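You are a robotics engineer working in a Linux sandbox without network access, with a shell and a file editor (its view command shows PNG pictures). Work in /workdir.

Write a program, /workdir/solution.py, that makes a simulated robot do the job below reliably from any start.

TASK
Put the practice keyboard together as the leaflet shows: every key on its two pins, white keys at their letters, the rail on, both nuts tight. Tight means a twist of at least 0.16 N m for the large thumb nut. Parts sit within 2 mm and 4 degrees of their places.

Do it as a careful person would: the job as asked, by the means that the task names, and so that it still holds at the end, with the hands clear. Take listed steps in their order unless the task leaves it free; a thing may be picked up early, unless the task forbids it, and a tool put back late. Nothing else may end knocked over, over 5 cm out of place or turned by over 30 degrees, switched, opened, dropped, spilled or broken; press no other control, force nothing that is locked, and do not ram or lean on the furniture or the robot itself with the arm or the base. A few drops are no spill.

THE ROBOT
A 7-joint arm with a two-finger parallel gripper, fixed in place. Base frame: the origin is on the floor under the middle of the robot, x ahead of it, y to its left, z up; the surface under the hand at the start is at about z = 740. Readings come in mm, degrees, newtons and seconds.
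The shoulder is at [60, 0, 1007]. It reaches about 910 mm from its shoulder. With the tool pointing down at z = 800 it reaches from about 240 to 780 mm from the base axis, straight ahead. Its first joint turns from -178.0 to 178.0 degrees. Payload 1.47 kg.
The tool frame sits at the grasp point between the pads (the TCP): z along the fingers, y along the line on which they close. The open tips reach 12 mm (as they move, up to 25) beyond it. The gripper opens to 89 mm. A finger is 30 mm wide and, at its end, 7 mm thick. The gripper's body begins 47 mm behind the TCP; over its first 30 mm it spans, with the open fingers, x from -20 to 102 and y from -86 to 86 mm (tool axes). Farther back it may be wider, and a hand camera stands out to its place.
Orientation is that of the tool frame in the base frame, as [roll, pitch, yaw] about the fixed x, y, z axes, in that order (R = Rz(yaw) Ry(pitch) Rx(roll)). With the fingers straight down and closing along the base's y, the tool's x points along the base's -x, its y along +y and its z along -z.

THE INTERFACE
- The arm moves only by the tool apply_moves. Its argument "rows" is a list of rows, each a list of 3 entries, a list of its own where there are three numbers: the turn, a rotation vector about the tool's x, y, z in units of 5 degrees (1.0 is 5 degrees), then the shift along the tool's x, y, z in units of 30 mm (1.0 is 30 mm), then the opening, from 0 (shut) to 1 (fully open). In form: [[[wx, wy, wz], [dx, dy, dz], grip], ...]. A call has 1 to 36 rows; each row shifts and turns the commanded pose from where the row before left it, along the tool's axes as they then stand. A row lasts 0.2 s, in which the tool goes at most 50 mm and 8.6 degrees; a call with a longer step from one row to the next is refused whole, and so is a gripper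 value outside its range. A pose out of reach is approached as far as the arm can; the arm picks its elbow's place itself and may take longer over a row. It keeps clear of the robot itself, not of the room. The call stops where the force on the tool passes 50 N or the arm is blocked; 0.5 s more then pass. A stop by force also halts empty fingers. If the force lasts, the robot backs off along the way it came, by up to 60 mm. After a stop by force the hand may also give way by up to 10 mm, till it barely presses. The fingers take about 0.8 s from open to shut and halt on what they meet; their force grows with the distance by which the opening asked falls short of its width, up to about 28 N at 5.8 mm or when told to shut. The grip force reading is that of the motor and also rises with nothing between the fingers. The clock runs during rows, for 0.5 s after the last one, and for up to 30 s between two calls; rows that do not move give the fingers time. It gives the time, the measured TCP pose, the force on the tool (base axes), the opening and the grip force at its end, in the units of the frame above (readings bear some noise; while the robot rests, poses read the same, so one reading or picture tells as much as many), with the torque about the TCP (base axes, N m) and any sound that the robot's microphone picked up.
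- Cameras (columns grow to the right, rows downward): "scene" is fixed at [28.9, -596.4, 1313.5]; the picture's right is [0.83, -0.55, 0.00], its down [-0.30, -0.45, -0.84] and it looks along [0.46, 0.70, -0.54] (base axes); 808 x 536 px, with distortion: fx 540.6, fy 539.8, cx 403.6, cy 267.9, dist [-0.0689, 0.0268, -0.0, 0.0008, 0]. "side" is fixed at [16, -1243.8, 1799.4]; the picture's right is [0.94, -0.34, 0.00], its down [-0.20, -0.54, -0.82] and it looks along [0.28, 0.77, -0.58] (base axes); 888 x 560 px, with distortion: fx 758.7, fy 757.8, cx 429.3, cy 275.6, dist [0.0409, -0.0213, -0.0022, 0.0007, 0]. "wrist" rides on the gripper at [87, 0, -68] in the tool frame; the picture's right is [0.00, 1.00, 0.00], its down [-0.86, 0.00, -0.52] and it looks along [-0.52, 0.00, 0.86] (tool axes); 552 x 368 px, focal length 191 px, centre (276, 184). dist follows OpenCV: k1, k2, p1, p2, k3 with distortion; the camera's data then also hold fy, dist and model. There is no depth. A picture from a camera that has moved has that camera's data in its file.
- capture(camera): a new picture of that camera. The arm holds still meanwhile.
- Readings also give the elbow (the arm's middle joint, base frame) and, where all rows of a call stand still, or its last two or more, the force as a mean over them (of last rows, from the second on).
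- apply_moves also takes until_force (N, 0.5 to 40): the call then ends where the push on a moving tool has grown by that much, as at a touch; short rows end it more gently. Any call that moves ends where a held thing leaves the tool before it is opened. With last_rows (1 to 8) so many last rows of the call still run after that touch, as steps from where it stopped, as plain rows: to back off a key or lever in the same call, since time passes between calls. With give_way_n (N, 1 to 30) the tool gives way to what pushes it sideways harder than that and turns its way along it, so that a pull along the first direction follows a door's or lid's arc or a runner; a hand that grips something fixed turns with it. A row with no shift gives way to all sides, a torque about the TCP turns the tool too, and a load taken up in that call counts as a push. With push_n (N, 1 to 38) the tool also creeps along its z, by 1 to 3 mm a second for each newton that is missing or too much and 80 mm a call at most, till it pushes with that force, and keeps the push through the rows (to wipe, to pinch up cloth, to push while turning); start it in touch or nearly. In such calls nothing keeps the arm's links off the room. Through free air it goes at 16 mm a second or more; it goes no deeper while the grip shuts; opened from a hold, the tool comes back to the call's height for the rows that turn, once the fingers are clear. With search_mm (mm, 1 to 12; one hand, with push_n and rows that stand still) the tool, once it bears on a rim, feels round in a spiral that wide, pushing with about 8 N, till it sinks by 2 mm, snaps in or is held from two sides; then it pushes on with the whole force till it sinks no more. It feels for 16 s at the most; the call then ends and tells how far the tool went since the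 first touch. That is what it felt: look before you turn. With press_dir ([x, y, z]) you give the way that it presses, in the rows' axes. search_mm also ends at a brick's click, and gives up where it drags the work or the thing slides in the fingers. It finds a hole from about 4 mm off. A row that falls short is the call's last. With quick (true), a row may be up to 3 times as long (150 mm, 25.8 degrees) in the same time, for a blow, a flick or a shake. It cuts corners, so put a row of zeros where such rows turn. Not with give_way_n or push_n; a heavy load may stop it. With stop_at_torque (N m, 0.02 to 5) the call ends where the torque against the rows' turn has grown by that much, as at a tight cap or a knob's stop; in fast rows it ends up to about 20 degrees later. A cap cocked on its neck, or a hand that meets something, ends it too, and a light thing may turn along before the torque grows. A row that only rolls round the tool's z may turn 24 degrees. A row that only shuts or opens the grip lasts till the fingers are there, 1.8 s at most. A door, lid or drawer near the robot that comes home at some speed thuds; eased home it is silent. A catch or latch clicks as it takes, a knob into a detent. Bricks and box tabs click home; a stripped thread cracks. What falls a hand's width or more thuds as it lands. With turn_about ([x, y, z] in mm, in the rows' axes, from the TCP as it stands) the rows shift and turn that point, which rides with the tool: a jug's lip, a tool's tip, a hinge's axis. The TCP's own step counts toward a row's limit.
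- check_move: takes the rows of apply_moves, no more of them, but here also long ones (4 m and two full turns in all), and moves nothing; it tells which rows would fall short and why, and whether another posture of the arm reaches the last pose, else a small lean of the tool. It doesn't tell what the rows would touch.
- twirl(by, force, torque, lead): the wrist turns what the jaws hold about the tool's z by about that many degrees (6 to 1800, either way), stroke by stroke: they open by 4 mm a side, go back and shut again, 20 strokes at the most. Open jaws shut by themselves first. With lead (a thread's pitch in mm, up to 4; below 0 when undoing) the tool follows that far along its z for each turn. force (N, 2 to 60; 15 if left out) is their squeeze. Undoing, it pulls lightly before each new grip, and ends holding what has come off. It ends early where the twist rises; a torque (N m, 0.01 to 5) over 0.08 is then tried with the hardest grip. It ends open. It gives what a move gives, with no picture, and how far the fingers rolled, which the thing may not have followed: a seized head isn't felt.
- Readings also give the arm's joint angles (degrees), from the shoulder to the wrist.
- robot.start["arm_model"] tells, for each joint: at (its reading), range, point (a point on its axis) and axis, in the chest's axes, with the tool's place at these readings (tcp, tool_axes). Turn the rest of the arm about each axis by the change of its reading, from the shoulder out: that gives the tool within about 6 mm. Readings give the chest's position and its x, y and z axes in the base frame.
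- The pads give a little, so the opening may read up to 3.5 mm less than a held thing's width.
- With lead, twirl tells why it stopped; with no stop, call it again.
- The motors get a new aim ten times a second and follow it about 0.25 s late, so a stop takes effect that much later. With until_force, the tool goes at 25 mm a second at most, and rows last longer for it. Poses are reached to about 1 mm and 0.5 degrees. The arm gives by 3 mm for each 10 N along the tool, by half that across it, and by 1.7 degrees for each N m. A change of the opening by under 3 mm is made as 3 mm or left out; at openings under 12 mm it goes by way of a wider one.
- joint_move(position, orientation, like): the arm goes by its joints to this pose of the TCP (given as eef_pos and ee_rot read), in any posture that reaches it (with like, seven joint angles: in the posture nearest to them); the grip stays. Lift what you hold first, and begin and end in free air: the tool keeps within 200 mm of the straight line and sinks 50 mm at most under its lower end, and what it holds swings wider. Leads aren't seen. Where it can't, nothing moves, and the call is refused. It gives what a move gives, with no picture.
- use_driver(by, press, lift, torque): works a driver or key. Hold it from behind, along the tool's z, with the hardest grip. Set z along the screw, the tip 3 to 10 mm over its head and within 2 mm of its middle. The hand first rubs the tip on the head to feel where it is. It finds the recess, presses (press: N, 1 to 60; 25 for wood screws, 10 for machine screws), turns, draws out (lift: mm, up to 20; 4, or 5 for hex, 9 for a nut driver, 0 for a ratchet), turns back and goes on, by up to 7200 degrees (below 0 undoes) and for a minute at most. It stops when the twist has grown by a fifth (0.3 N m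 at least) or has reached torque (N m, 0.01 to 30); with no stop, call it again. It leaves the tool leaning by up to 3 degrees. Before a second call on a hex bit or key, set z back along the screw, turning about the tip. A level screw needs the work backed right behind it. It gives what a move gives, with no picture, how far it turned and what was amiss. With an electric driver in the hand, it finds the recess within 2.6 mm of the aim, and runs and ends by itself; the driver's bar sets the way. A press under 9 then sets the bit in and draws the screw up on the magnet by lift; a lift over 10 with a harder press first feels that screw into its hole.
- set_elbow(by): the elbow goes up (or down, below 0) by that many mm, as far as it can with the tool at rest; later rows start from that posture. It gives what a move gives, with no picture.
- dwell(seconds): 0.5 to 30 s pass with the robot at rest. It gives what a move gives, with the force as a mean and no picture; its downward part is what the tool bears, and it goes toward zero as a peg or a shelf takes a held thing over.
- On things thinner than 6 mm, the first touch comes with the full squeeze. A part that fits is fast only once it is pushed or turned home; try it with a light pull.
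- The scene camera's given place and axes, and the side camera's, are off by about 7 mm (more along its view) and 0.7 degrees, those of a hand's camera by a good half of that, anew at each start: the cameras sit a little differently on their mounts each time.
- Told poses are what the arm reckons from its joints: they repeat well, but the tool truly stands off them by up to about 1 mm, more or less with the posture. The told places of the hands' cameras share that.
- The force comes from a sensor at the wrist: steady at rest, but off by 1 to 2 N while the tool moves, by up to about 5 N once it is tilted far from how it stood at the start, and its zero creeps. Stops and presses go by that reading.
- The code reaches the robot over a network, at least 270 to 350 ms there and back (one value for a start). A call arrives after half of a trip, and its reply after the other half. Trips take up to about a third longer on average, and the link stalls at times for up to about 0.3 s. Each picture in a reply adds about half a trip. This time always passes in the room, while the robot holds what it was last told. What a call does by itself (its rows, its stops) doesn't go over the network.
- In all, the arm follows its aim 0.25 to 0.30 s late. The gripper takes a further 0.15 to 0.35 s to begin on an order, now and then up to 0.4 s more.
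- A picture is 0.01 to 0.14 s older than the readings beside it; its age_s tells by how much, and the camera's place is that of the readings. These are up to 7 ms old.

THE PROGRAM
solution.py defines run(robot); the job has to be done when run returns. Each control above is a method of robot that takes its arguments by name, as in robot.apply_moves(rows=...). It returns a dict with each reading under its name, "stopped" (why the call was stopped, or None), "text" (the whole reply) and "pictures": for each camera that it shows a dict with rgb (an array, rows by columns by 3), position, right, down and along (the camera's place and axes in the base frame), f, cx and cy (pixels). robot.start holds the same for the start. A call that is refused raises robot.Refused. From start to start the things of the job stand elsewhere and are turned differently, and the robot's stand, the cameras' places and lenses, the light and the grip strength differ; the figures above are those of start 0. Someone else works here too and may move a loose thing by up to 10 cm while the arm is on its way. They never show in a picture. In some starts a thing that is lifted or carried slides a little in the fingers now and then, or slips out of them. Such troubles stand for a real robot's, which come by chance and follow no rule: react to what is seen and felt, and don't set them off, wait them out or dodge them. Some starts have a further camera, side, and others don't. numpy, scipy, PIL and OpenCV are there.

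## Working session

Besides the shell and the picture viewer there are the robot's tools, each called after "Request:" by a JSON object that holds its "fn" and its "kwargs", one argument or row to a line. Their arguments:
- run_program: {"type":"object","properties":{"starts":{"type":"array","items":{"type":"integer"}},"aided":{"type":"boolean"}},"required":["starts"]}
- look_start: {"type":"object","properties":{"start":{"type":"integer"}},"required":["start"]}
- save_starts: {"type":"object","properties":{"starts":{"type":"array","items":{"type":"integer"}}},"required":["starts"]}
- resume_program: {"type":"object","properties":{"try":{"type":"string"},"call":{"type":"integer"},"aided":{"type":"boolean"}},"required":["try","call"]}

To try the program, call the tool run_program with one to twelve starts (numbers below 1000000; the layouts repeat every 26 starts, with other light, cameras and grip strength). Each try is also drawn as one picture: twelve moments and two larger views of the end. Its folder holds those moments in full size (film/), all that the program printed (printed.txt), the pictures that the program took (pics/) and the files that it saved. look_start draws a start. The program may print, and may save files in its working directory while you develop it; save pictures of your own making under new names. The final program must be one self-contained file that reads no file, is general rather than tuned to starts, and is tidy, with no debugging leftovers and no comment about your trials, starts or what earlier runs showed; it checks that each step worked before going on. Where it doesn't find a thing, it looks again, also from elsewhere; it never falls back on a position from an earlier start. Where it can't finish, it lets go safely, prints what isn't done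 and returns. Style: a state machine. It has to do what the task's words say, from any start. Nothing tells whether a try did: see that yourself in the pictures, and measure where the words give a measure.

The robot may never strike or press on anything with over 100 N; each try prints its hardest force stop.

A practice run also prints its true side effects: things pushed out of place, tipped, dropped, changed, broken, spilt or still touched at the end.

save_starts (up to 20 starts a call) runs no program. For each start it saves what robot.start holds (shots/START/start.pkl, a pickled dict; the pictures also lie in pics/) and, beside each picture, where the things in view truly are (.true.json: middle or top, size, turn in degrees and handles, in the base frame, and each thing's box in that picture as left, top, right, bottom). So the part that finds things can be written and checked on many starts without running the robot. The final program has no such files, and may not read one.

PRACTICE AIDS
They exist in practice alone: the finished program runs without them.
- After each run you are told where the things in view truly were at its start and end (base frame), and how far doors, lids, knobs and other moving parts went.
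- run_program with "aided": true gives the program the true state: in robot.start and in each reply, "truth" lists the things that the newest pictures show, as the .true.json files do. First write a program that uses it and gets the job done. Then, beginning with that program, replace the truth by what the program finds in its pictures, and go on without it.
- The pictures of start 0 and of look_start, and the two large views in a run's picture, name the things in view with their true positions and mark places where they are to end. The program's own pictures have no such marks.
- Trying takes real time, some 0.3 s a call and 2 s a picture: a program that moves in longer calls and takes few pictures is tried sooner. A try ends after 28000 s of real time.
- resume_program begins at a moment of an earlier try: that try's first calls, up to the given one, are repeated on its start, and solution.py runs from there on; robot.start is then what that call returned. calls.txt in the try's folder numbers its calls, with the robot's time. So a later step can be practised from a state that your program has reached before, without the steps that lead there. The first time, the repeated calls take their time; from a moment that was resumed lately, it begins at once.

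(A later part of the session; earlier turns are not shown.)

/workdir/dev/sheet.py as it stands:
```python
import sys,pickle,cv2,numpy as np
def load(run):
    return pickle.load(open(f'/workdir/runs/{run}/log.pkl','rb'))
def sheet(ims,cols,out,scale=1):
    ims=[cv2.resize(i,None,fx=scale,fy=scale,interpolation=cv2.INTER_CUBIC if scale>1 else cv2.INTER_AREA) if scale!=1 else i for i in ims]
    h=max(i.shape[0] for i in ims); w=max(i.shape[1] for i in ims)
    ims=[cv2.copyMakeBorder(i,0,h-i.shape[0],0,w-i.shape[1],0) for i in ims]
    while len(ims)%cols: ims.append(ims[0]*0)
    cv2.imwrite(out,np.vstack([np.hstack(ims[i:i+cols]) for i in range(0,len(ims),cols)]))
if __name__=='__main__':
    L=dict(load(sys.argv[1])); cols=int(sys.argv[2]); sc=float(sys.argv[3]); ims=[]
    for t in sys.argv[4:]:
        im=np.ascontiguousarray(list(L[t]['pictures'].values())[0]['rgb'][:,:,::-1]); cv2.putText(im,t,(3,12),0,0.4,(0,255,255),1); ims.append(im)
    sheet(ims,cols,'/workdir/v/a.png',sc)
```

Request:
{"fn": "run_program", "kwargs": {
  "starts": [0,1,2,5,7,10,15,17,19,20,21,24],
  "aided": true
}}

```text
start 0: the program ran to its end; ended at 68 s after 47 calls; force stops 0; side effects: none; picture: runs/005_start0/film.png
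truly, at the start (base frame, mm): key frame middle [527.0, 119.0, 779.0], turned -98.0 degrees; white c key middle [479.0, -132.0, 753.0], turned -88.0 degrees; black key middle [521.0, 317.0, 755.0], turned -88.0 degrees; white d key middle [452.0, 573.0, 753.0], turned -72.0 degrees; black key middle [461.0, -299.0, 755.0], turned -94.0 degrees; white e key middle [475.0, 436.0, 753.0], turned -90.0 degrees; white f key middle [556.0, -238.0, 753.0], turned -86.0 degrees; black key middle [468.0, -36.0, 755.0], turned -89.0 degrees; white g key middle [495.0, 277.0, 753.0], turned -89.0 degrees; black key middle [494.0, -183.0, 755.0], turned -89.0 degrees; white a key middle [451.0, -77.0, 753.0], turned -92.0 degrees; black key middle [485.0, 472.0, 755.0], turned -92.0 degrees; white b key middle [460.0, 369.0, 753.0], turned -89.0 degrees; key stop rail middle [706.0, 456.0, 747.0], turned -130.0 degrees; large thumb nut middle [632.0, -45.0, 746.0], turned 37.0 degrees; large thumb nut middle [662.0, -171.0, 746.0], turned -28.0 degrees
truly, at the end (base frame, mm): key frame middle [527.0, 119.0, 779.0], turned -98.0 degrees; white c key middle [479.0, -132.0, 753.0], turned -88.0 degrees; black key middle [521.0, 317.0, 755.0], turned -88.0 degrees; white d key middle [452.0, 573.0, 753.0], turned -72.0 degrees; black key middle [461.0, -299.0, 755.0], turned -94.0 degrees; white e key middle [475.0, 436.0, 753.0], turned -90.0 degrees; white f key middle [556.0, -238.0, 753.0], turned -86.0 degrees; black key middle [468.0, -36.0, 755.0], turned -89.0 degrees; white g key middle [495.0, 277.0, 753.0], turned -89.0 degrees; black key middle [494.0, -183.0, 755.0], turned -89.0 degrees; white a key middle [451.0, -77.0, 753.0], turned -92.0 degrees; black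 key middle [485.0, 472.0, 755.0], turned -92.0 degrees; white b key middle [460.0, 369.0, 753.0], turned -89.0 degrees; key stop rail middle [706.0, 456.0, 747.0], turned -130.0 degrees; large thumb nut middle [632.0, -45.0, 746.0], turned 37.0 degrees; large thumb nut middle [662.0, -171.0, 746.0], turned -28.0 degrees

start 1: the program ran to its end; ended at 63 s after 47 calls; force stops 0; side effects: none; picture: runs/005_start1/film.png
truly, at the start (base frame, mm): key frame middle [310.0, -287.0, 779.0], turned -133.0 degrees; white c key middle [123.0, -464.0, 753.0], turned -133.0 degrees; black key middle [449.0, -148.0, 755.0], turned -135.0 degrees; white d key middle [719.0, -32.0, 753.0], turned -160.0 degrees; black key middle [139.0, -716.0, 755.0], turned -140.0 degrees; white e key middle [523.0, -52.0, 753.0], turned -130.0 degrees; white f key middle [117.0, -615.0, 753.0], turned -135.0 degrees; black key middle [201.0, -390.0, 755.0], turned -140.0 degrees; white g key middle [451.0, -211.0, 753.0], turned -134.0 degrees; black key middle [129.0, -541.0, 755.0], turned -130.0 degrees; white a key middle [174.0, -440.0, 753.0], turned -138.0 degrees; black key middle [610.0, -58.0, 755.0], turned -137.0 degrees; white b key middle [481.0, -110.0, 753.0], turned -136.0 degrees; key stop rail middle [610.0, -317.0, 747.0], turned 47.0 degrees; large thumb nut middle [305.0, -563.0, 746.0], turned -11.0 degrees; large thumb nut middle [304.0, -703.0, 746.0], turned -76.0 degrees
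truly, at the end (base frame, mm): key frame middle [310.0, -287.0, 779.0], turned -133.0 degrees; white c key middle [123.0, -464.0, 753.0], turned -133.0 degrees; black key middle [449.0, -148.0, 755.0], turned -135.0 degrees; white d key middle [719.0, -32.0, 753.0], turned -160.0 degrees; black key middle [139.0, -716.0, 755.0], turned -140.0 degrees; white e key middle [523.0, -52.0, 753.0], turned -130.0 degrees; white f key middle [117.0, -615.0, 753.0], turned -135.0 degrees; black key middle [201.0, -390.0, 755.0], turned -140.0 degrees; white g key middle [451.0, -211.0, 753.0], turned -134.0 degrees; black key middle [129.0, -541.0, 755.0], turned -130.0 degrees; white a key middle [174.0, -440.0, 753.0], turned -138.0 degrees; black key middle [610.0, -58.0, 755.0], turned -137.0 degrees; white b key middle [481.0, -110.0, 753.0], turned -136.0 degrees; key stop rail middle [610.0, -317.0, 747.0], turned 47.0 degrees; large thumb nut middle [305.0, -563.0, 746.0], turned -11.0 degrees; large thumb nut middle [304.0, -703.0, 746.0], turned -76.0 degrees

start 2: the program ran to its end; ended at 66 s after 47 calls; force stops 0; side effects: none; picture: runs/005_start2/film.png
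truly, at the start (base frame, mm): key frame middle [359.0, 449.0, 779.0], turned -48.0 degrees; white c key middle [532.0, 263.0, 753.0], turned -50.0 degrees; black key middle [193.0, 585.0, 755.0], turned -45.0 degrees; white d key middle [6.0, 748.0, 753.0], turned -53.0 degrees; black key middle [650.0, 112.0, 755.0], turned -35.0 degrees; white e key middle [90.0, 626.0, 753.0], turned -45.0 degrees; white f key middle [617.0, 191.0, 753.0], turned -42.0 degrees; black key middle [449.0, 329.0, 755.0], turned -45.0 degrees; white g key middle [196.0, 533.0, 753.0], turned -47.0 degrees; black key middle [588.0, 222.0, 755.0], turned -46.0 degrees; white a key middle [460.0, 279.0, 753.0], turned -47.0 degrees; black key middle [30.0, 658.0, 755.0], turned -43.0 degrees; white b key middle [147.0, 597.0, 753.0], turned -42.0 degrees; key stop rail middle [277.0, 765.0, 747.0], turned -36.0 degrees; large thumb nut middle [611.0, 465.0, 746.0], turned -39.0 degrees; large thumb nut middle [677.0, 364.0, 746.0], turned -56.0 degrees
truly, at the end (base frame, mm): key frame middle [359.0, 449.0, 779.0], turned -48.0 degrees; white c key middle [532.0, 263.0, 753.0], turned -50.0 degrees; black key middle [193.0, 585.0, 755.0], turned -45.0 degrees; white d key middle [6.0, 748.0, 753.0], turned -53.0 degrees; black key middle [650.0, 112.0, 755.0], turned -35.0 degrees; white e key middle [90.0, 626.0, 753.0], turned -45.0 degrees; white f key middle [617.0, 191.0, 753.0], turned -42.0 degrees; black key middle [449.0, 329.0, 755.0], turned -45.0 degrees; white g key middle [196.0, 533.0, 753.0], turned -47.0 degrees; black key middle [588.0, 222.0, 755.0], turned -46.0 degrees; white a key middle [460.0, 279.0, 753.0], turned -47.0 degrees; black key middle [30.0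, 658.0, 755.0], turned -43.0 degrees; white b key middle [147.0, 597.0, 753.0], turned -42.0 degrees; key stop rail middle [277.0, 765.0, 747.0], turned -36.0 degrees; large thumb nut middle [611.0, 465.0, 746.0], turned -39.0 degrees; large thumb nut middle [677.0, 364.0, 746.0], turned -56.0 degrees

start 5: the program ran to its end; ended at 61 s after 47 calls; force stops 0; side effects: none; picture: runs/005_start5/film.png
truly, at the start (base frame, mm): key frame middle [452.0, 343.0, 779.0], turned -40.0 degrees; white c key middle [601.0, 103.0, 753.0], turned -42.0 degrees; black key middle [272.0, 455.0, 755.0], turned -44.0 degrees; white d key middle [86.0, 624.0, 753.0], turned -62.0 degrees; black key middle [807.0, 49.0, 755.0], turned 112.0 degrees; white e key middle [215.0, 551.0, 753.0], turned -46.0 degrees; white f key middle [674.0, 41.0, 753.0], turned -47.0 degrees; black key middle [604.0, 250.0, 755.0], turned -48.0 degrees; white g key middle [317.0, 449.0, 753.0], turned -45.0 degrees; black key middle [679.0, 122.0, 755.0], turned -43.0 degrees; white a key middle [590.0, 165.0, 753.0], turned -43.0 degrees; black key middle [134.0, 544.0, 755.0], turned -48.0 degrees; white b key middle [221.0, 497.0, 753.0], turned -46.0 degrees; key stop rail middle [367.0, 632.0, 747.0], turned -47.0 degrees; large thumb nut middle [740.0, 335.0, 746.0], turned -38.0 degrees; large thumb nut middle [767.0, 370.0, 746.0], turned 125.0 degrees
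truly, at the end (base frame, mm): key frame middle [452.0, 343.0, 779.0], turned -40.0 degrees; white c key middle [601.0, 103.0, 753.0], turned -42.0 degrees; black key middle [272.0, 455.0, 755.0], turned -44.0 degrees; white d key middle [86.0, 624.0, 753.0], turned -62.0 degrees; black key middle [807.0, 49.0, 755.0], turned 112.0 degrees; white e key middle [215.0, 551.0, 753.0], turned -46.0 degrees; white f key middle [674.0, 41.0, 753.0], turned -47.0 degrees; black key middle [604.0, 250.0, 755.0], turned -48.0 degrees; white g key middle [317.0, 449.0, 753.0], turned -45.0 degrees; black key middle [679.0, 122.0, 755.0], turned -43.0 degrees; white a key middle [590.0, 165.0, 753.0], turned -43.0 degrees; black key middle [134.0, 544.0, 755.0], turned -48.0 degrees; white b key middle [221.0, 497.0, 753.0], turned -46.0 degrees; key stop rail middle [367.0, 632.0, 747.0], turned -47.0 degrees; large thumb nut middle [740.0, 335.0, 746.0], turned -38.0 degrees; large thumb nut middle [767.0, 370.0, 746.0], turned 125.0 degrees

start 7: the program ran to its end; ended at 68 s after 47 calls; force stops 0; side effects: none; picture: runs/005_start7/film.png
truly, at the start (base frame, mm): key frame middle [284.0, 397.0, 779.0], turned -42.0 degrees; white c key middle [506.0, 233.0, 753.0], turned -51.0 degrees; black key middle [76.0, 497.0, 755.0], turned -44.0 degrees; white d key middle [-8.0, 759.0, 753.0], turned -74.0 degrees; black key middle [686.0, 153.0, 755.0], turned -45.0 degrees; white e key middle [55.0, 600.0, 753.0], turned -41.0 degrees; white f key middle [521.0, 114.0, 753.0], turned -40.0 degrees; black key middle [403.0, 303.0, 755.0], turned -38.0 degrees; white g key middle [151.0, 505.0, 753.0], turned -41.0 degrees; black key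 middle [524.0, 184.0, 755.0], turned -45.0 degrees; white a key middle [460.0, 277.0, 753.0], turned -45.0 degrees; black key middle [47.0, 660.0, 755.0], turned -45.0 degrees; white b key middle [95.0, 573.0, 753.0], turned -46.0 degrees; key stop rail middle [319.0, 661.0, 747.0], turned -35.0 degrees; large thumb nut middle [523.0, 471.0, 746.0], turned -43.0 degrees; large thumb nut middle [617.0, 420.0, 746.0], turned 13.0 degrees
truly, at the end (base frame, mm): key frame middle [284.0, 397.0, 779.0], turned -42.0 degrees; white c key middle [506.0, 233.0, 753.0], turned -51.0 degrees; black key middle [76.0, 497.0, 755.0], turned -44.0 degrees; white d key middle [-8.0, 759.0, 753.0], turned -74.0 degrees; black key middle [686.0, 153.0, 755.0], turned -45.0 degrees; white e key middle [83.0, 654.0, 753.0], turned -41.0 degrees; white f key middle [521.0, 114.0, 753.0], turned -40.0 degrees; black key middle [403.0, 303.0, 755.0], turned -38.0 degrees; white g key middle [151.0, 505.0, 753.0], turned -41.0 degrees; black key middle [524.0, 184.0, 755.0], turned -45.0 degrees; white a key middle [460.0, 277.0, 753.0], turned -45.0 degrees; black key middle [47.0, 660.0, 755.0], turned -45.0 degrees; white b key middle [95.0, 573.0, 753.0], turned -46.0 degrees; key stop rail middle [319.0, 661.0, 747.0], turned -35.0 degrees; large thumb nut middle [523.0, 471.0, 746.0], turned -43.0 degrees; large thumb nut middle [617.0, 420.0, 746.0], turned 13.0 degrees

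start 10: the program ran to its end; ended at 68 s after 47 calls; force stops 0; side effects: none; picture: runs/005_start10/film.png
truly, at the start (base frame, mm): key frame middle [504.0, 110.0, 779.0], turned -90.0 degrees; white c key middle [491.0, -129.0, 753.0], turned -90.0 degrees; black key middle [501.0, 315.0, 755.0], turned -90.0 degrees; white d key middle [479.0, 541.0, 753.0], turned -92.0 degrees; black key middle [431.0, -330.0, 755.0], turned -85.0 degrees; white e key middle [477.0, 433.0, 753.0], turned -92.0 degrees; white f key middle [465.0, -258.0, 753.0], turned -92.0 degrees; black key middle [478.0, -30.0, 755.0], turned -88.0 degrees; white g key middle [467.0, 272.0, 753.0], turned -86.0 degrees; black key middle [439.0, -190.0, 755.0], turned -76.0 degrees; white a key middle [476.0, -79.0, 753.0], turned -88.0 degrees; black key middle [447.0, 486.0, 755.0], turned -91.0 degrees; white b key middle [476.0, 364.0, 753.0], turned -92.0 degrees; key stop rail middle [678.0, 386.0, 747.0], turned -92.0 degrees; large thumb nut middle [698.0, 0.0, 746.0], turned -121.0 degrees; large thumb nut middle [802.0, -38.0, 746.0], turned -95.0 degrees
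truly, at the end (base frame, mm): key frame middle [504.0, 110.0, 779.0], turned -90.0 degrees; white c key middle [491.0, -129.0, 753.0], turned -90.0 degrees; black key middle [501.0, 315.0, 755.0], turned -90.0 degrees; white d key middle [479.0, 541.0, 753.0], turned -92.0 degrees; black key middle [431.0, -330.0, 755.0], turned -85.0 degrees; white e key middle [477.0, 433.0, 753.0], turned -92.0 degrees; white f key middle [465.0, -258.0, 753.0], turned -92.0 degrees; black key middle [478.0, -30.0, 755.0], turned -88.0 degrees; white g key middle [467.0, 272.0, 753.0], turned -86.0 degrees; black key middle [439.0, -190.0, 755.0], turned -76.0 degrees; white a key middle [476.0, -79.0, 753.0], turned -88.0 degrees; black key middle [447.0, 486.0, 755.0], turned -91.0 degrees; white b key middle [476.0, 364.0, 753.0], turned -92.0 degrees; key stop rail middle [678.0, 386.0, 747.0], turned -92.0 degrees; large thumb nut middle [698.0, 0.0, 746.0], turned -121.0 degrees; large thumb nut middle [802.0, -38.0, 746.0], turned -95.0 degrees

start 15: the program ran to its end; ended at 67 s after 47 calls; force stops 0; side effects: none; picture: runs/005_start15/film.png
truly, at the start (base frame, mm): key frame middle [406.0, 304.0, 779.0], turned -45.0 degrees; white c key middle [574.0, 106.0, 753.0], turned -43.0 degrees; black key middle [267.0, 462.0, 755.0], turned -42.0 degrees; white d key middle [131.0, 690.0, 753.0], turned -58.0 degrees; black key middle [832.0, 111.0, 755.0], turned -41.0 degrees; white e key middle [171.0, 514.0, 753.0], turned -48.0 degrees; white f key middle [652.0, 21.0, 753.0], turned -44.0 degrees; black key middle [541.0, 221.0, 755.0], turned -45.0 degrees; white g key middle [276.0, 408.0, 753.0], turned -45.0 degrees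; black key middle [661.0, 101.0, 755.0], turned -47.0 degrees; white a key middle [515.0, 129.0, 753.0], turned -47.0 degrees; black key middle [125.0, 536.0, 755.0], turned -46.0 degrees; white b key middle [194.0, 459.0, 753.0], turned -42.0 degrees; key stop rail middle [344.0, 607.0, 747.0], turned -45.0 degrees; large thumb nut middle [659.0, 329.0, 746.0], turned -126.0 degrees; large thumb nut middle [722.0, 275.0, 746.0], turned 47.0 degrees
truly, at the end (base frame, mm): key frame middle [406.0, 304.0, 779.0], turned -45.0 degrees; white c key middle [574.0, 106.0, 753.0], turned -43.0 degrees; black key middle [267.0, 462.0, 755.0], turned -42.0 degrees; white d key middle [131.0, 690.0, 753.0], turned -58.0 degrees; black key middle [832.0, 111.0, 755.0], turned -41.0 degrees; white e key middle [171.0, 514.0, 753.0], turned -48.0 degrees; white f key middle [652.0, 21.0, 753.0], turned -44.0 degrees; black key middle [541.0, 221.0, 755.0], turned -45.0 degrees; white g key middle [276.0, 408.0, 753.0], turned -45.0 degrees; black key middle [661.0, 101.0, 755.0], turned -47.0 degrees; white a key middle [515.0, 129.0, 753.0], turned -47.0 degrees; black key middle [125.0, 536.0, 755.0], turned -46.0 degrees; white b key middle [194.0, 459.0, 753.0], turned -42.0 degrees; key stop rail middle [344.0, 607.0, 747.0], turned -45.0 degrees; large thumb nut middle [659.0, 329.0, 746.0], turned -126.0 degrees; large thumb nut middle [722.0, 275.0, 746.0], turned 47.0 degrees

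start 17: the program ran to its end; ended at 65 s after 47 calls; force stops 0; side effects: none; picture: runs/005_start17/film.png
truly, at the start (base frame, mm): key frame middle [457.0, 76.0, 779.0], turned -87.0 degrees; white c key middle [430.0, -202.0, 753.0], turned -93.0 degrees; black key middle [450.0, 277.0, 755.0], turned -90.0 degrees; white d key middle [583.0, 573.0, 753.0], turned -107.0 degrees; black key middle [460.0, -349.0, 755.0], turned -100.0 degrees; white e key middle [412.0, 392.0, 753.0], turned -87.0 degrees; white f key middle [427.0, -290.0, 753.0], turned -93.0 degrees; black key middle [385.0, -99.0, 755.0], turned -82.0 degrees; white g key middle [437.0, 234.0, 753.0], turned -94.0 degrees; black key middle [450.0, -241.0, 755.0], turned -90.0 degrees; white a key middle [441.0, -150.0, 753.0], turned -91.0 degrees; black key middle [389.0, 465.0, 755.0], turned -77.0 degrees; white b key middle [427.0, 327.0, 753.0], turned -86.0 degrees; key stop rail middle [629.0, 398.0, 747.0], turned 103.0 degrees; large thumb nut middle [648.0, -18.0, 746.0], turned 115.0 degrees; large thumb nut middle [684.0, -163.0, 746.0], turned -79.0 degrees
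truly, at the end (base frame, mm): key frame middle [457.0, 76.0, 779.0], turned -87.0 degrees; white c key middle [430.0, -202.0, 753.0], turned -93.0 degrees; black key middle [450.0, 277.0, 755.0], turned -90.0 degrees; white d key middle [583.0, 573.0, 753.0], turned -107.0 degrees; black key middle [460.0, -349.0, 755.0], turned -100.0 degrees; white e key middle [412.0, 392.0, 753.0], turned -87.0 degrees; white f key middle [427.0, -290.0, 753.0], turned -93.0 degrees; black key middle [385.0, -99.0, 755.0], turned -82.0 degrees; white g key middle [437.0, 234.0, 753.0], turned -94.0 degrees; black key middle [450.0, -241.0, 755.0], turned -90.0 degrees; white a key middle [441.0, -150.0, 753.0], turned -91.0 degrees; black key middle [389.0, 465.0, 755.0], turned -77.0 degrees; white b key middle [427.0, 327.0, 753.0], turned -86.0 degrees; key stop rail middle [629.0, 398.0, 747.0], turned 103.0 degrees; large thumb nut middle [648.0, -18.0, 746.0], turned 115.0 degrees; large thumb nut middle [684.0, -163.0, 746.0], turned -79.0 degrees

start 19: the program ran to its end; ended at 65 s after 47 calls; force stops 0; side effects: none; picture: runs/005_start19/film.png
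truly, at the start (base frame, mm): key frame middle [386.0, 321.0, 779.0], turned -45.0 degrees; white c key middle [541.0, 128.0, 753.0], turned -52.0 degrees; black key middle [229.0, 479.0, 755.0], turned -45.0 degrees; white d key middle [9.0, 655.0, 753.0], turned -27.0 degrees; black key middle [746.0, 52.0, 755.0], turned -46.0 degrees; white e key middle [118.0, 528.0, 753.0], turned -46.0 degrees; white f key middle [701.0, 123.0, 753.0], turned -47.0 degrees; black key middle [445.0, 192.0, 755.0], turned -43.0 degrees; white g key middle [243.0, 414.0, 753.0], turned -36.0 degrees; black key middle [565.0, 70.0, 755.0], turned -42.0 degrees; white a key middle [491.0, 176.0, 753.0], turned -46.0 degrees; black key middle [127.0, 633.0, 755.0], turned -38.0 degrees; white b key middle [164.0, 490.0, 753.0], turned -45.0 degrees; key stop rail middle [319.0, 598.0, 747.0], turned -40.0 degrees; large thumb nut middle [681.0, 234.0, 746.0], turned -107.0 degrees; large thumb nut middle [780.0, 327.0, 746.0], turned 62.0 degrees
truly, at the end (base frame, mm): key frame middle [386.0, 321.0, 779.0], turned -45.0 degrees; white c key middle [541.0, 128.0, 753.0], turned -52.0 degrees; black key middle [229.0, 479.0, 755.0], turned -45.0 degrees; white d key middle [9.0, 655.0, 753.0], turned -27.0 degrees; black key middle [746.0, 52.0, 755.0], turned -46.0 degrees; white e key middle [89.0, 484.0, 753.0], turned -46.0 degrees; white f key middle [701.0, 123.0, 753.0], turned -47.0 degrees; black key middle [445.0, 192.0, 755.0], turned -43.0 degrees; white g key middle [243.0, 414.0, 753.0], turned -36.0 degrees; black key middle [565.0, 70.0, 755.0], turned -42.0 degrees; white a key middle [491.0, 176.0, 753.0], turned -46.0 degrees; black key middle [127.0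, 633.0, 755.0], turned -38.0 degrees; white b key middle [164.0, 490.0, 753.0], turned -45.0 degrees; key stop rail middle [319.0, 598.0, 747.0], turned -40.0 degrees; large thumb nut middle [681.0, 234.0, 746.0], turned -107.0 degrees; large thumb nut middle [780.0, 327.0, 746.0], turned 62.0 degrees

start 20: the program ran to its end; ended at 69 s after 47 calls; force stops 0; side effects: none; picture: runs/005_start20/film.png
truly, at the start (base frame, mm): key frame middle [442.0, 272.0, 779.0], turned -44.0 degrees; white c key middle [602.0, 44.0, 753.0], turned -50.0 degrees; black key middle [306.0, 416.0, 755.0], turned -46.0 degrees; white d key middle [130.0, 684.0, 753.0], turned 147.0 degrees; black key middle [734.0, -64.0, 755.0], turned -48.0 degrees; white e key middle [185.0, 512.0, 753.0], turned -49.0 degrees; white f key middle [693.0, -8.0, 753.0], turned -51.0 degrees; black key middle [556.0, 191.0, 755.0], turned -45.0 degrees; white g key middle [329.0, 377.0, 753.0], turned -47.0 degrees; black key middle [666.0, 42.0, 755.0], turned -45.0 degrees; white a key middle [565.0, 88.0, 753.0], turned -42.0 degrees; black key middle [240.0, 675.0, 755.0], turned -34.0 degrees; white b key middle [242.0, 451.0, 753.0], turned -54.0 degrees; key stop rail middle [432.0, 658.0, 747.0], turned -160.0 degrees; large thumb nut middle [715.0, 186.0, 746.0], turned -157.0 degrees; large thumb nut middle [680.0, 259.0, 746.0], turned -114.0 degrees
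truly, at the end (base frame, mm): key frame middle [442.0, 272.0, 779.0], turned -44.0 degrees; white c key middle [602.0, 44.0, 753.0], turned -50.0 degrees; black key middle [306.0, 416.0, 755.0], turned -46.0 degrees; white d key middle [130.0, 684.0, 753.0], turned 147.0 degrees; black key middle [734.0, -64.0, 755.0], turned -48.0 degrees; white e key middle [185.0, 512.0, 753.0], turned -49.0 degrees; white f key middle [693.0, -8.0, 753.0], turned -51.0 degrees; black key middle [556.0, 191.0, 755.0], turned -45.0 degrees; white g key middle [329.0, 377.0, 753.0], turned -47.0 degrees; black key middle [666.0, 42.0, 755.0], turned -45.0 degrees; white a key middle [565.0, 88.0, 753.0], turned -42.0 degrees; black key middle [240.0, 675.0, 755.0], turned -34.0 degrees; white b key middle [242.0, 451.0, 753.0], turned -54.0 degrees; key stop rail middle [432.0, 658.0, 747.0], turned -160.0 degrees; large thumb nut middle [715.0, 186.0, 746.0], turned -157.0 degrees; large thumb nut middle [680.0, 259.0, 746.0], turned -114.0 degrees

start 21: the program ran to its end; ended at 66 s after 47 calls; force stops 0; side effects: none; picture: runs/005_start21/film.png
truly, at the start (base frame, mm): key frame middle [470.0, 128.0, 779.0], turned -93.0 degrees; white c key middle [475.0, -130.0, 753.0], turned -90.0 degrees; black key middle [411.0, 326.0, 755.0], turned -91.0 degrees; white d key middle [440.0, 550.0, 753.0], turned -103.0 degrees; black key middle [455.0, -338.0, 755.0], turned -72.0 degrees; white e key middle [399.0, 424.0, 753.0], turned -90.0 degrees; white f key middle [405.0, -235.0, 753.0], turned -94.0 degrees; black key middle [429.0, -24.0, 755.0], turned -90.0 degrees; white g key middle [427.0, 280.0, 753.0], turned -86.0 degrees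; black key middle [515.0, -174.0, 755.0], turned -92.0 degrees; white a key middle [409.0, -90.0, 753.0], turned -91.0 degrees; black key middle [412.0, 464.0, 755.0], turned -88.0 degrees; white b key middle [419.0, 375.0, 753.0], turned -86.0 degrees; key stop rail middle [614.0, 433.0, 747.0], turned -93.0 degrees; large thumb nut middle [672.0, -81.0, 746.0], turned -116.0 degrees; large thumb nut middle [660.0, -142.0, 746.0], turned -169.0 degrees
truly, at the end (base frame, mm): key frame middle [470.0, 128.0, 779.0], turned -93.0 degrees; white c key middle [475.0, -130.0, 753.0], turned -90.0 degrees; black key middle [411.0, 326.0, 755.0], turned -91.0 degrees; white d key middle [440.0, 550.0, 753.0], turned -103.0 degrees; black key middle [455.0, -338.0, 755.0], turned -72.0 degrees; white e key middle [399.0, 424.0, 753.0], turned -90.0 degrees; white f key middle [405.0, -235.0, 753.0], turned -94.0 degrees; black key middle [429.0, -24.0, 755.0], turned -90.0 degrees; white g key middle [427.0, 280.0, 753.0], turned -86.0 degrees; black key middle [515.0, -174.0, 755.0], turned -92.0 degrees; white a key middle [409.0, -90.0, 753.0], turned -91.0 degrees; black key middle [412.0, 464.0, 755.0], turned -88.0 degrees; white b key middle [419.0, 375.0, 753.0], turned -86.0 degrees; key stop rail middle [614.0, 433.0, 747.0], turned -93.0 degrees; large thumb nut middle [672.0, -81.0, 746.0], turned -116.0 degrees; large thumb nut middle [660.0, -142.0, 746.0], turned -169.0 degrees

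start 24: the program ran to its end; ended at 69 s after 47 calls; force stops 0; side effects: none; picture: runs/005_start24/film.png
truly, at the start (base frame, mm): key frame middle [360.0, 387.0, 779.0], turned -53.0 degrees; white c key middle [514.0, 176.0, 753.0], turned -38.0 degrees; black key middle [193.0, 514.0, 755.0], turned -45.0 degrees; white d key middle [83.0, 755.0, 753.0], turned -33.0 degrees; black key middle [668.0, 35.0, 755.0], turned -52.0 degrees; white e key middle [102.0, 562.0, 753.0], turned -44.0 degrees; white f key middle [597.0, 110.0, 753.0], turned -45.0 degrees; black key middle [414.0, 221.0, 755.0], turned -44.0 degrees; white g key middle [197.0, 466.0, 753.0], turned -46.0 degrees; black key middle [547.0, 135.0, 755.0], turned -44.0 degrees; white a key middle [476.0, 218.0, 753.0], turned -45.0 degrees; black key middle [65.0, 588.0, 755.0], turned -49.0 degrees; white b key middle [136.0, 508.0, 753.0], turned -46.0 degrees; key stop rail middle [277.0, 710.0, 747.0], turned -44.0 degrees; large thumb nut middle [569.0, 456.0, 746.0], turned -95.0 degrees; large thumb nut middle [650.0, 306.0, 746.0], turned -67.0 degrees
truly, at the end (base frame, mm): key frame middle [360.0, 387.0, 779.0], turned -53.0 degrees; white c key middle [514.0, 176.0, 753.0], turned -38.0 degrees; black key middle [193.0, 514.0, 755.0], turned -45.0 degrees; white d key middle [83.0, 755.0, 753.0], turned -33.0 degrees; black key middle [668.0, 35.0, 755.0], turned -52.0 degrees; white e key middle [102.0, 562.0, 753.0], turned -44.0 degrees; white f key middle [597.0, 110.0, 753.0], turned -45.0 degrees; black key middle [414.0, 221.0, 755.0], turned -44.0 degrees; white g key middle [197.0, 466.0, 753.0], turned -46.0 degrees; black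 key middle [547.0, 135.0, 755.0], turned -44.0 degrees; white a key middle [476.0, 218.0, 753.0], turned -45.0 degrees; black key middle [65.0, 588.0, 755.0], turned -49.0 degrees; white b key middle [136.0, 508.0, 753.0], turned -46.0 degrees; key stop rail middle [277.0, 710.0, 747.0], turned -44.0 degrees; large thumb nut middle [569.0, 456.0, 746.0], turned -95.0 degrees; large thumb nut middle [650.0, 306.0, 746.0], turned -67.0 degrees
```

```bash
cd /workdir; ls runs; cat runs/0*/printed.txt | grep -E "no ik|way" | head
```

```text
003_start0
004_start0
005_start0
005_start1
005_start10
005_start15
005_start17
005_start19
005_start2
005_start20
005_start21
005_start24
005_start5
005_start7
it found no way there; nothing moved
it found no way there; nothing moved
```

```bash
cd /workdir/dev; cat > t9.py <<'EOF'
from sheet import *
ims=[]
for run,tags in (('005_start0',('high','s0','s3')),('005_start24',('c3','s1','a0')),('005_start21',('c1','s2','a0')),('005_start19',('a1','a2','a3'))):
    L=dict(load(run))
    for t in tags:
        im=np.ascontiguousarray(L[t]['pictures']['wrist']['rgb'][:,:,::-1]); cv2.putText(im,run[9:]+t,(3,12),0,0.45,(0,255,255),1); ims.append(im)
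sheet(ims,3,'/workdir/v/a.png')
EOF
python3 t9.py
```

```text
(no output)
```

View /workdir/v/a.png

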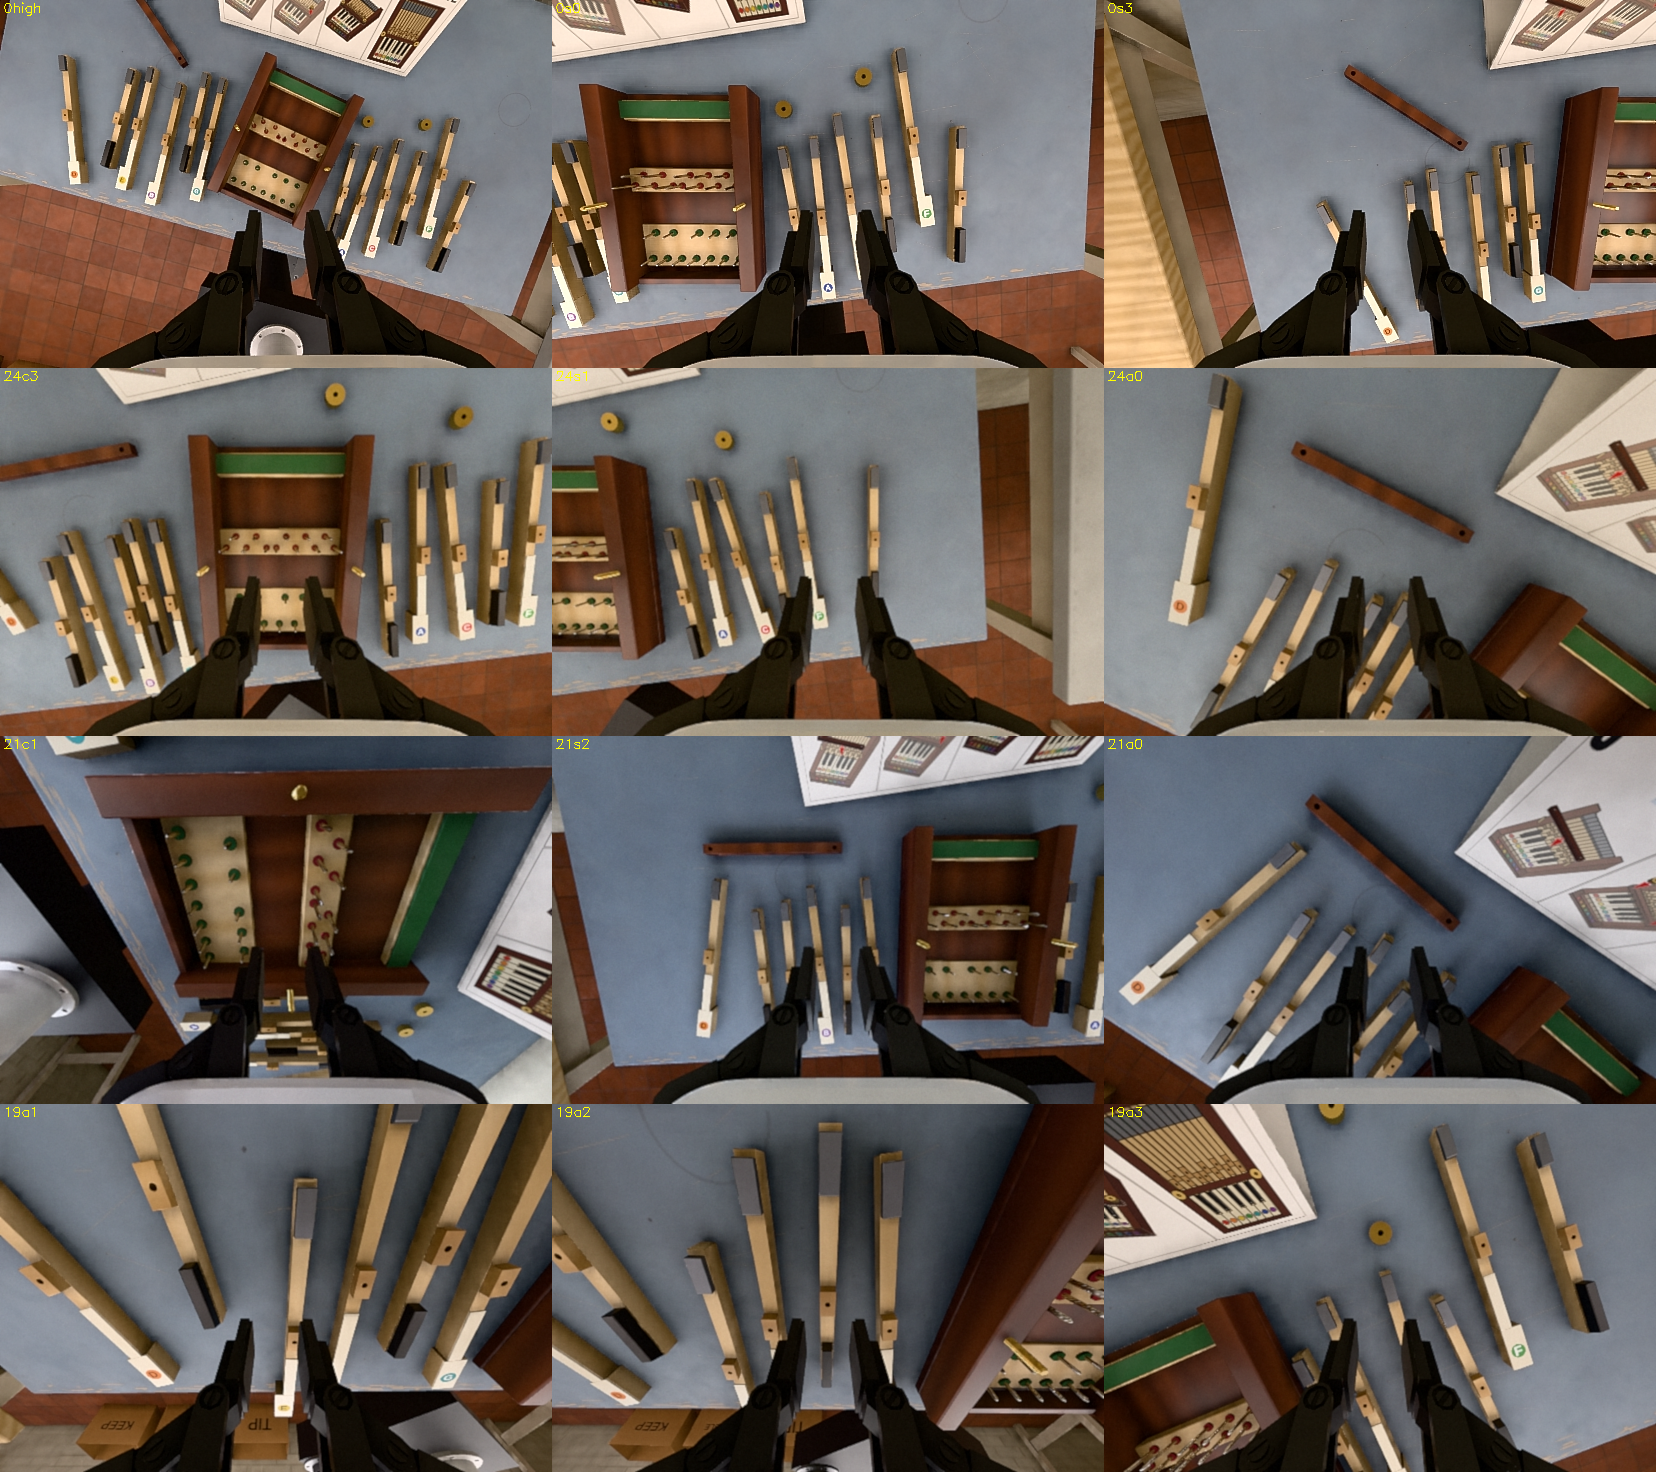

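```bash
mkdir -p /workdir/dev/src; cd /workdir/dev; cat > t10.py <<'EOF'
exec(open('base.py').read())
from sheet import *
np.set_printoptions(precision=2,suppress=True,linewidth=170)
c,s=np.cos(np.radians(31.136)),np.sin(np.radians(31.136)); M0=np.array([[0,1,0],[-c,0,-s],[-s,0,c]]).T
A=[];b=[];runs=(0,1,2,5,7,10,15,17,19,20,21,24)
for j,r in enumerate(runs):
    D=[]
    for t,e in load(f'005_start{r}'):
        p=e['pictures']['wrist']; R=np.array([p['right'],p['down'],p['along']]).T@M0.T
        D.append(p['position']-R@[86.7,0,-68.05]-e['eef_pos'])
        E=np.zeros((3,3*len(runs))); E[:,3*j:3*j+3]=np.eye(3); A.append(np.c_[R,E]); b.append(p['position']-e['eef_pos'])
    D=np.array(D)
    if r in (0,19): print(D.T)
    print(r,D.mean(0),D.std(0))
print(np.linalg.lstsq(np.vstack(A),np.concatenate(b),rcond=None)[0][:3])
EOF
python3 t10.py
```

```text
[[-0.84 -0.72 -0.91 -1.01 -0.9  -0.98 -0.98 -0.8  -0.94 -0.97 -0.97 -0.82 -0.79]
 [-0.28 -0.14 -0.15 -0.34 -0.    0.03 -0.22 -0.17 -0.59 -0.19 -0.27 -0.02 -0.25]
 [-0.    0.05  0.11 -0.02  0.01 -0.32 -0.04 -0.01 -0.09  0.07 -0.02 -0.06  0.15]]
0 [-0.9  -0.2  -0.01] [0.09 0.16 0.11]
1 [0.46 0.72 0.06] [0.13 0.18 0.12]
2 [-0.97 -0.66  0.11] [0.2  0.13 0.12]
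5 [-0.52  0.8  -0.05] [0.13 0.14 0.14]
7 [-0.92  0.23  0.  ] [0.14 0.18 0.18]
10 [0.35 0.83 0.  ] [0.21 0.26 0.13]
15 [-0.8   0.82  0.14] [0.2  0.19 0.21]
17 [-0.92  0.61 -0.  ] [0.21 0.16 0.23]
[[-1.27 -1.35 -1.39 -1.1  -1.56 -1.25 -1.12 -1.36 -1.34 -1.49 -1.29 -1.05 -1.21]
 [-0.07 -0.26 -0.07 -0.18 -0.41 -0.18 -1.04 -0.41 -0.26  0.17 -0.27 -0.17  0.37]
 [ 0.2   0.36  0.11  0.41  0.14  0.08  0.2  -0.17  0.05  0.16  0.21 -0.04  0.38]]
19 [-1.29 -0.21  0.16] [0.14 0.32 0.16]
20 [ 0.35  0.78 -0.14] [0.15 0.14 0.14]
21 [-1.33  0.09  0.14] [0.12 0.1  0.14]
24 [0.38 0.91 0.05] [0.13 0.31 0.12]
[ 86.54  -0.   -67.79]
```

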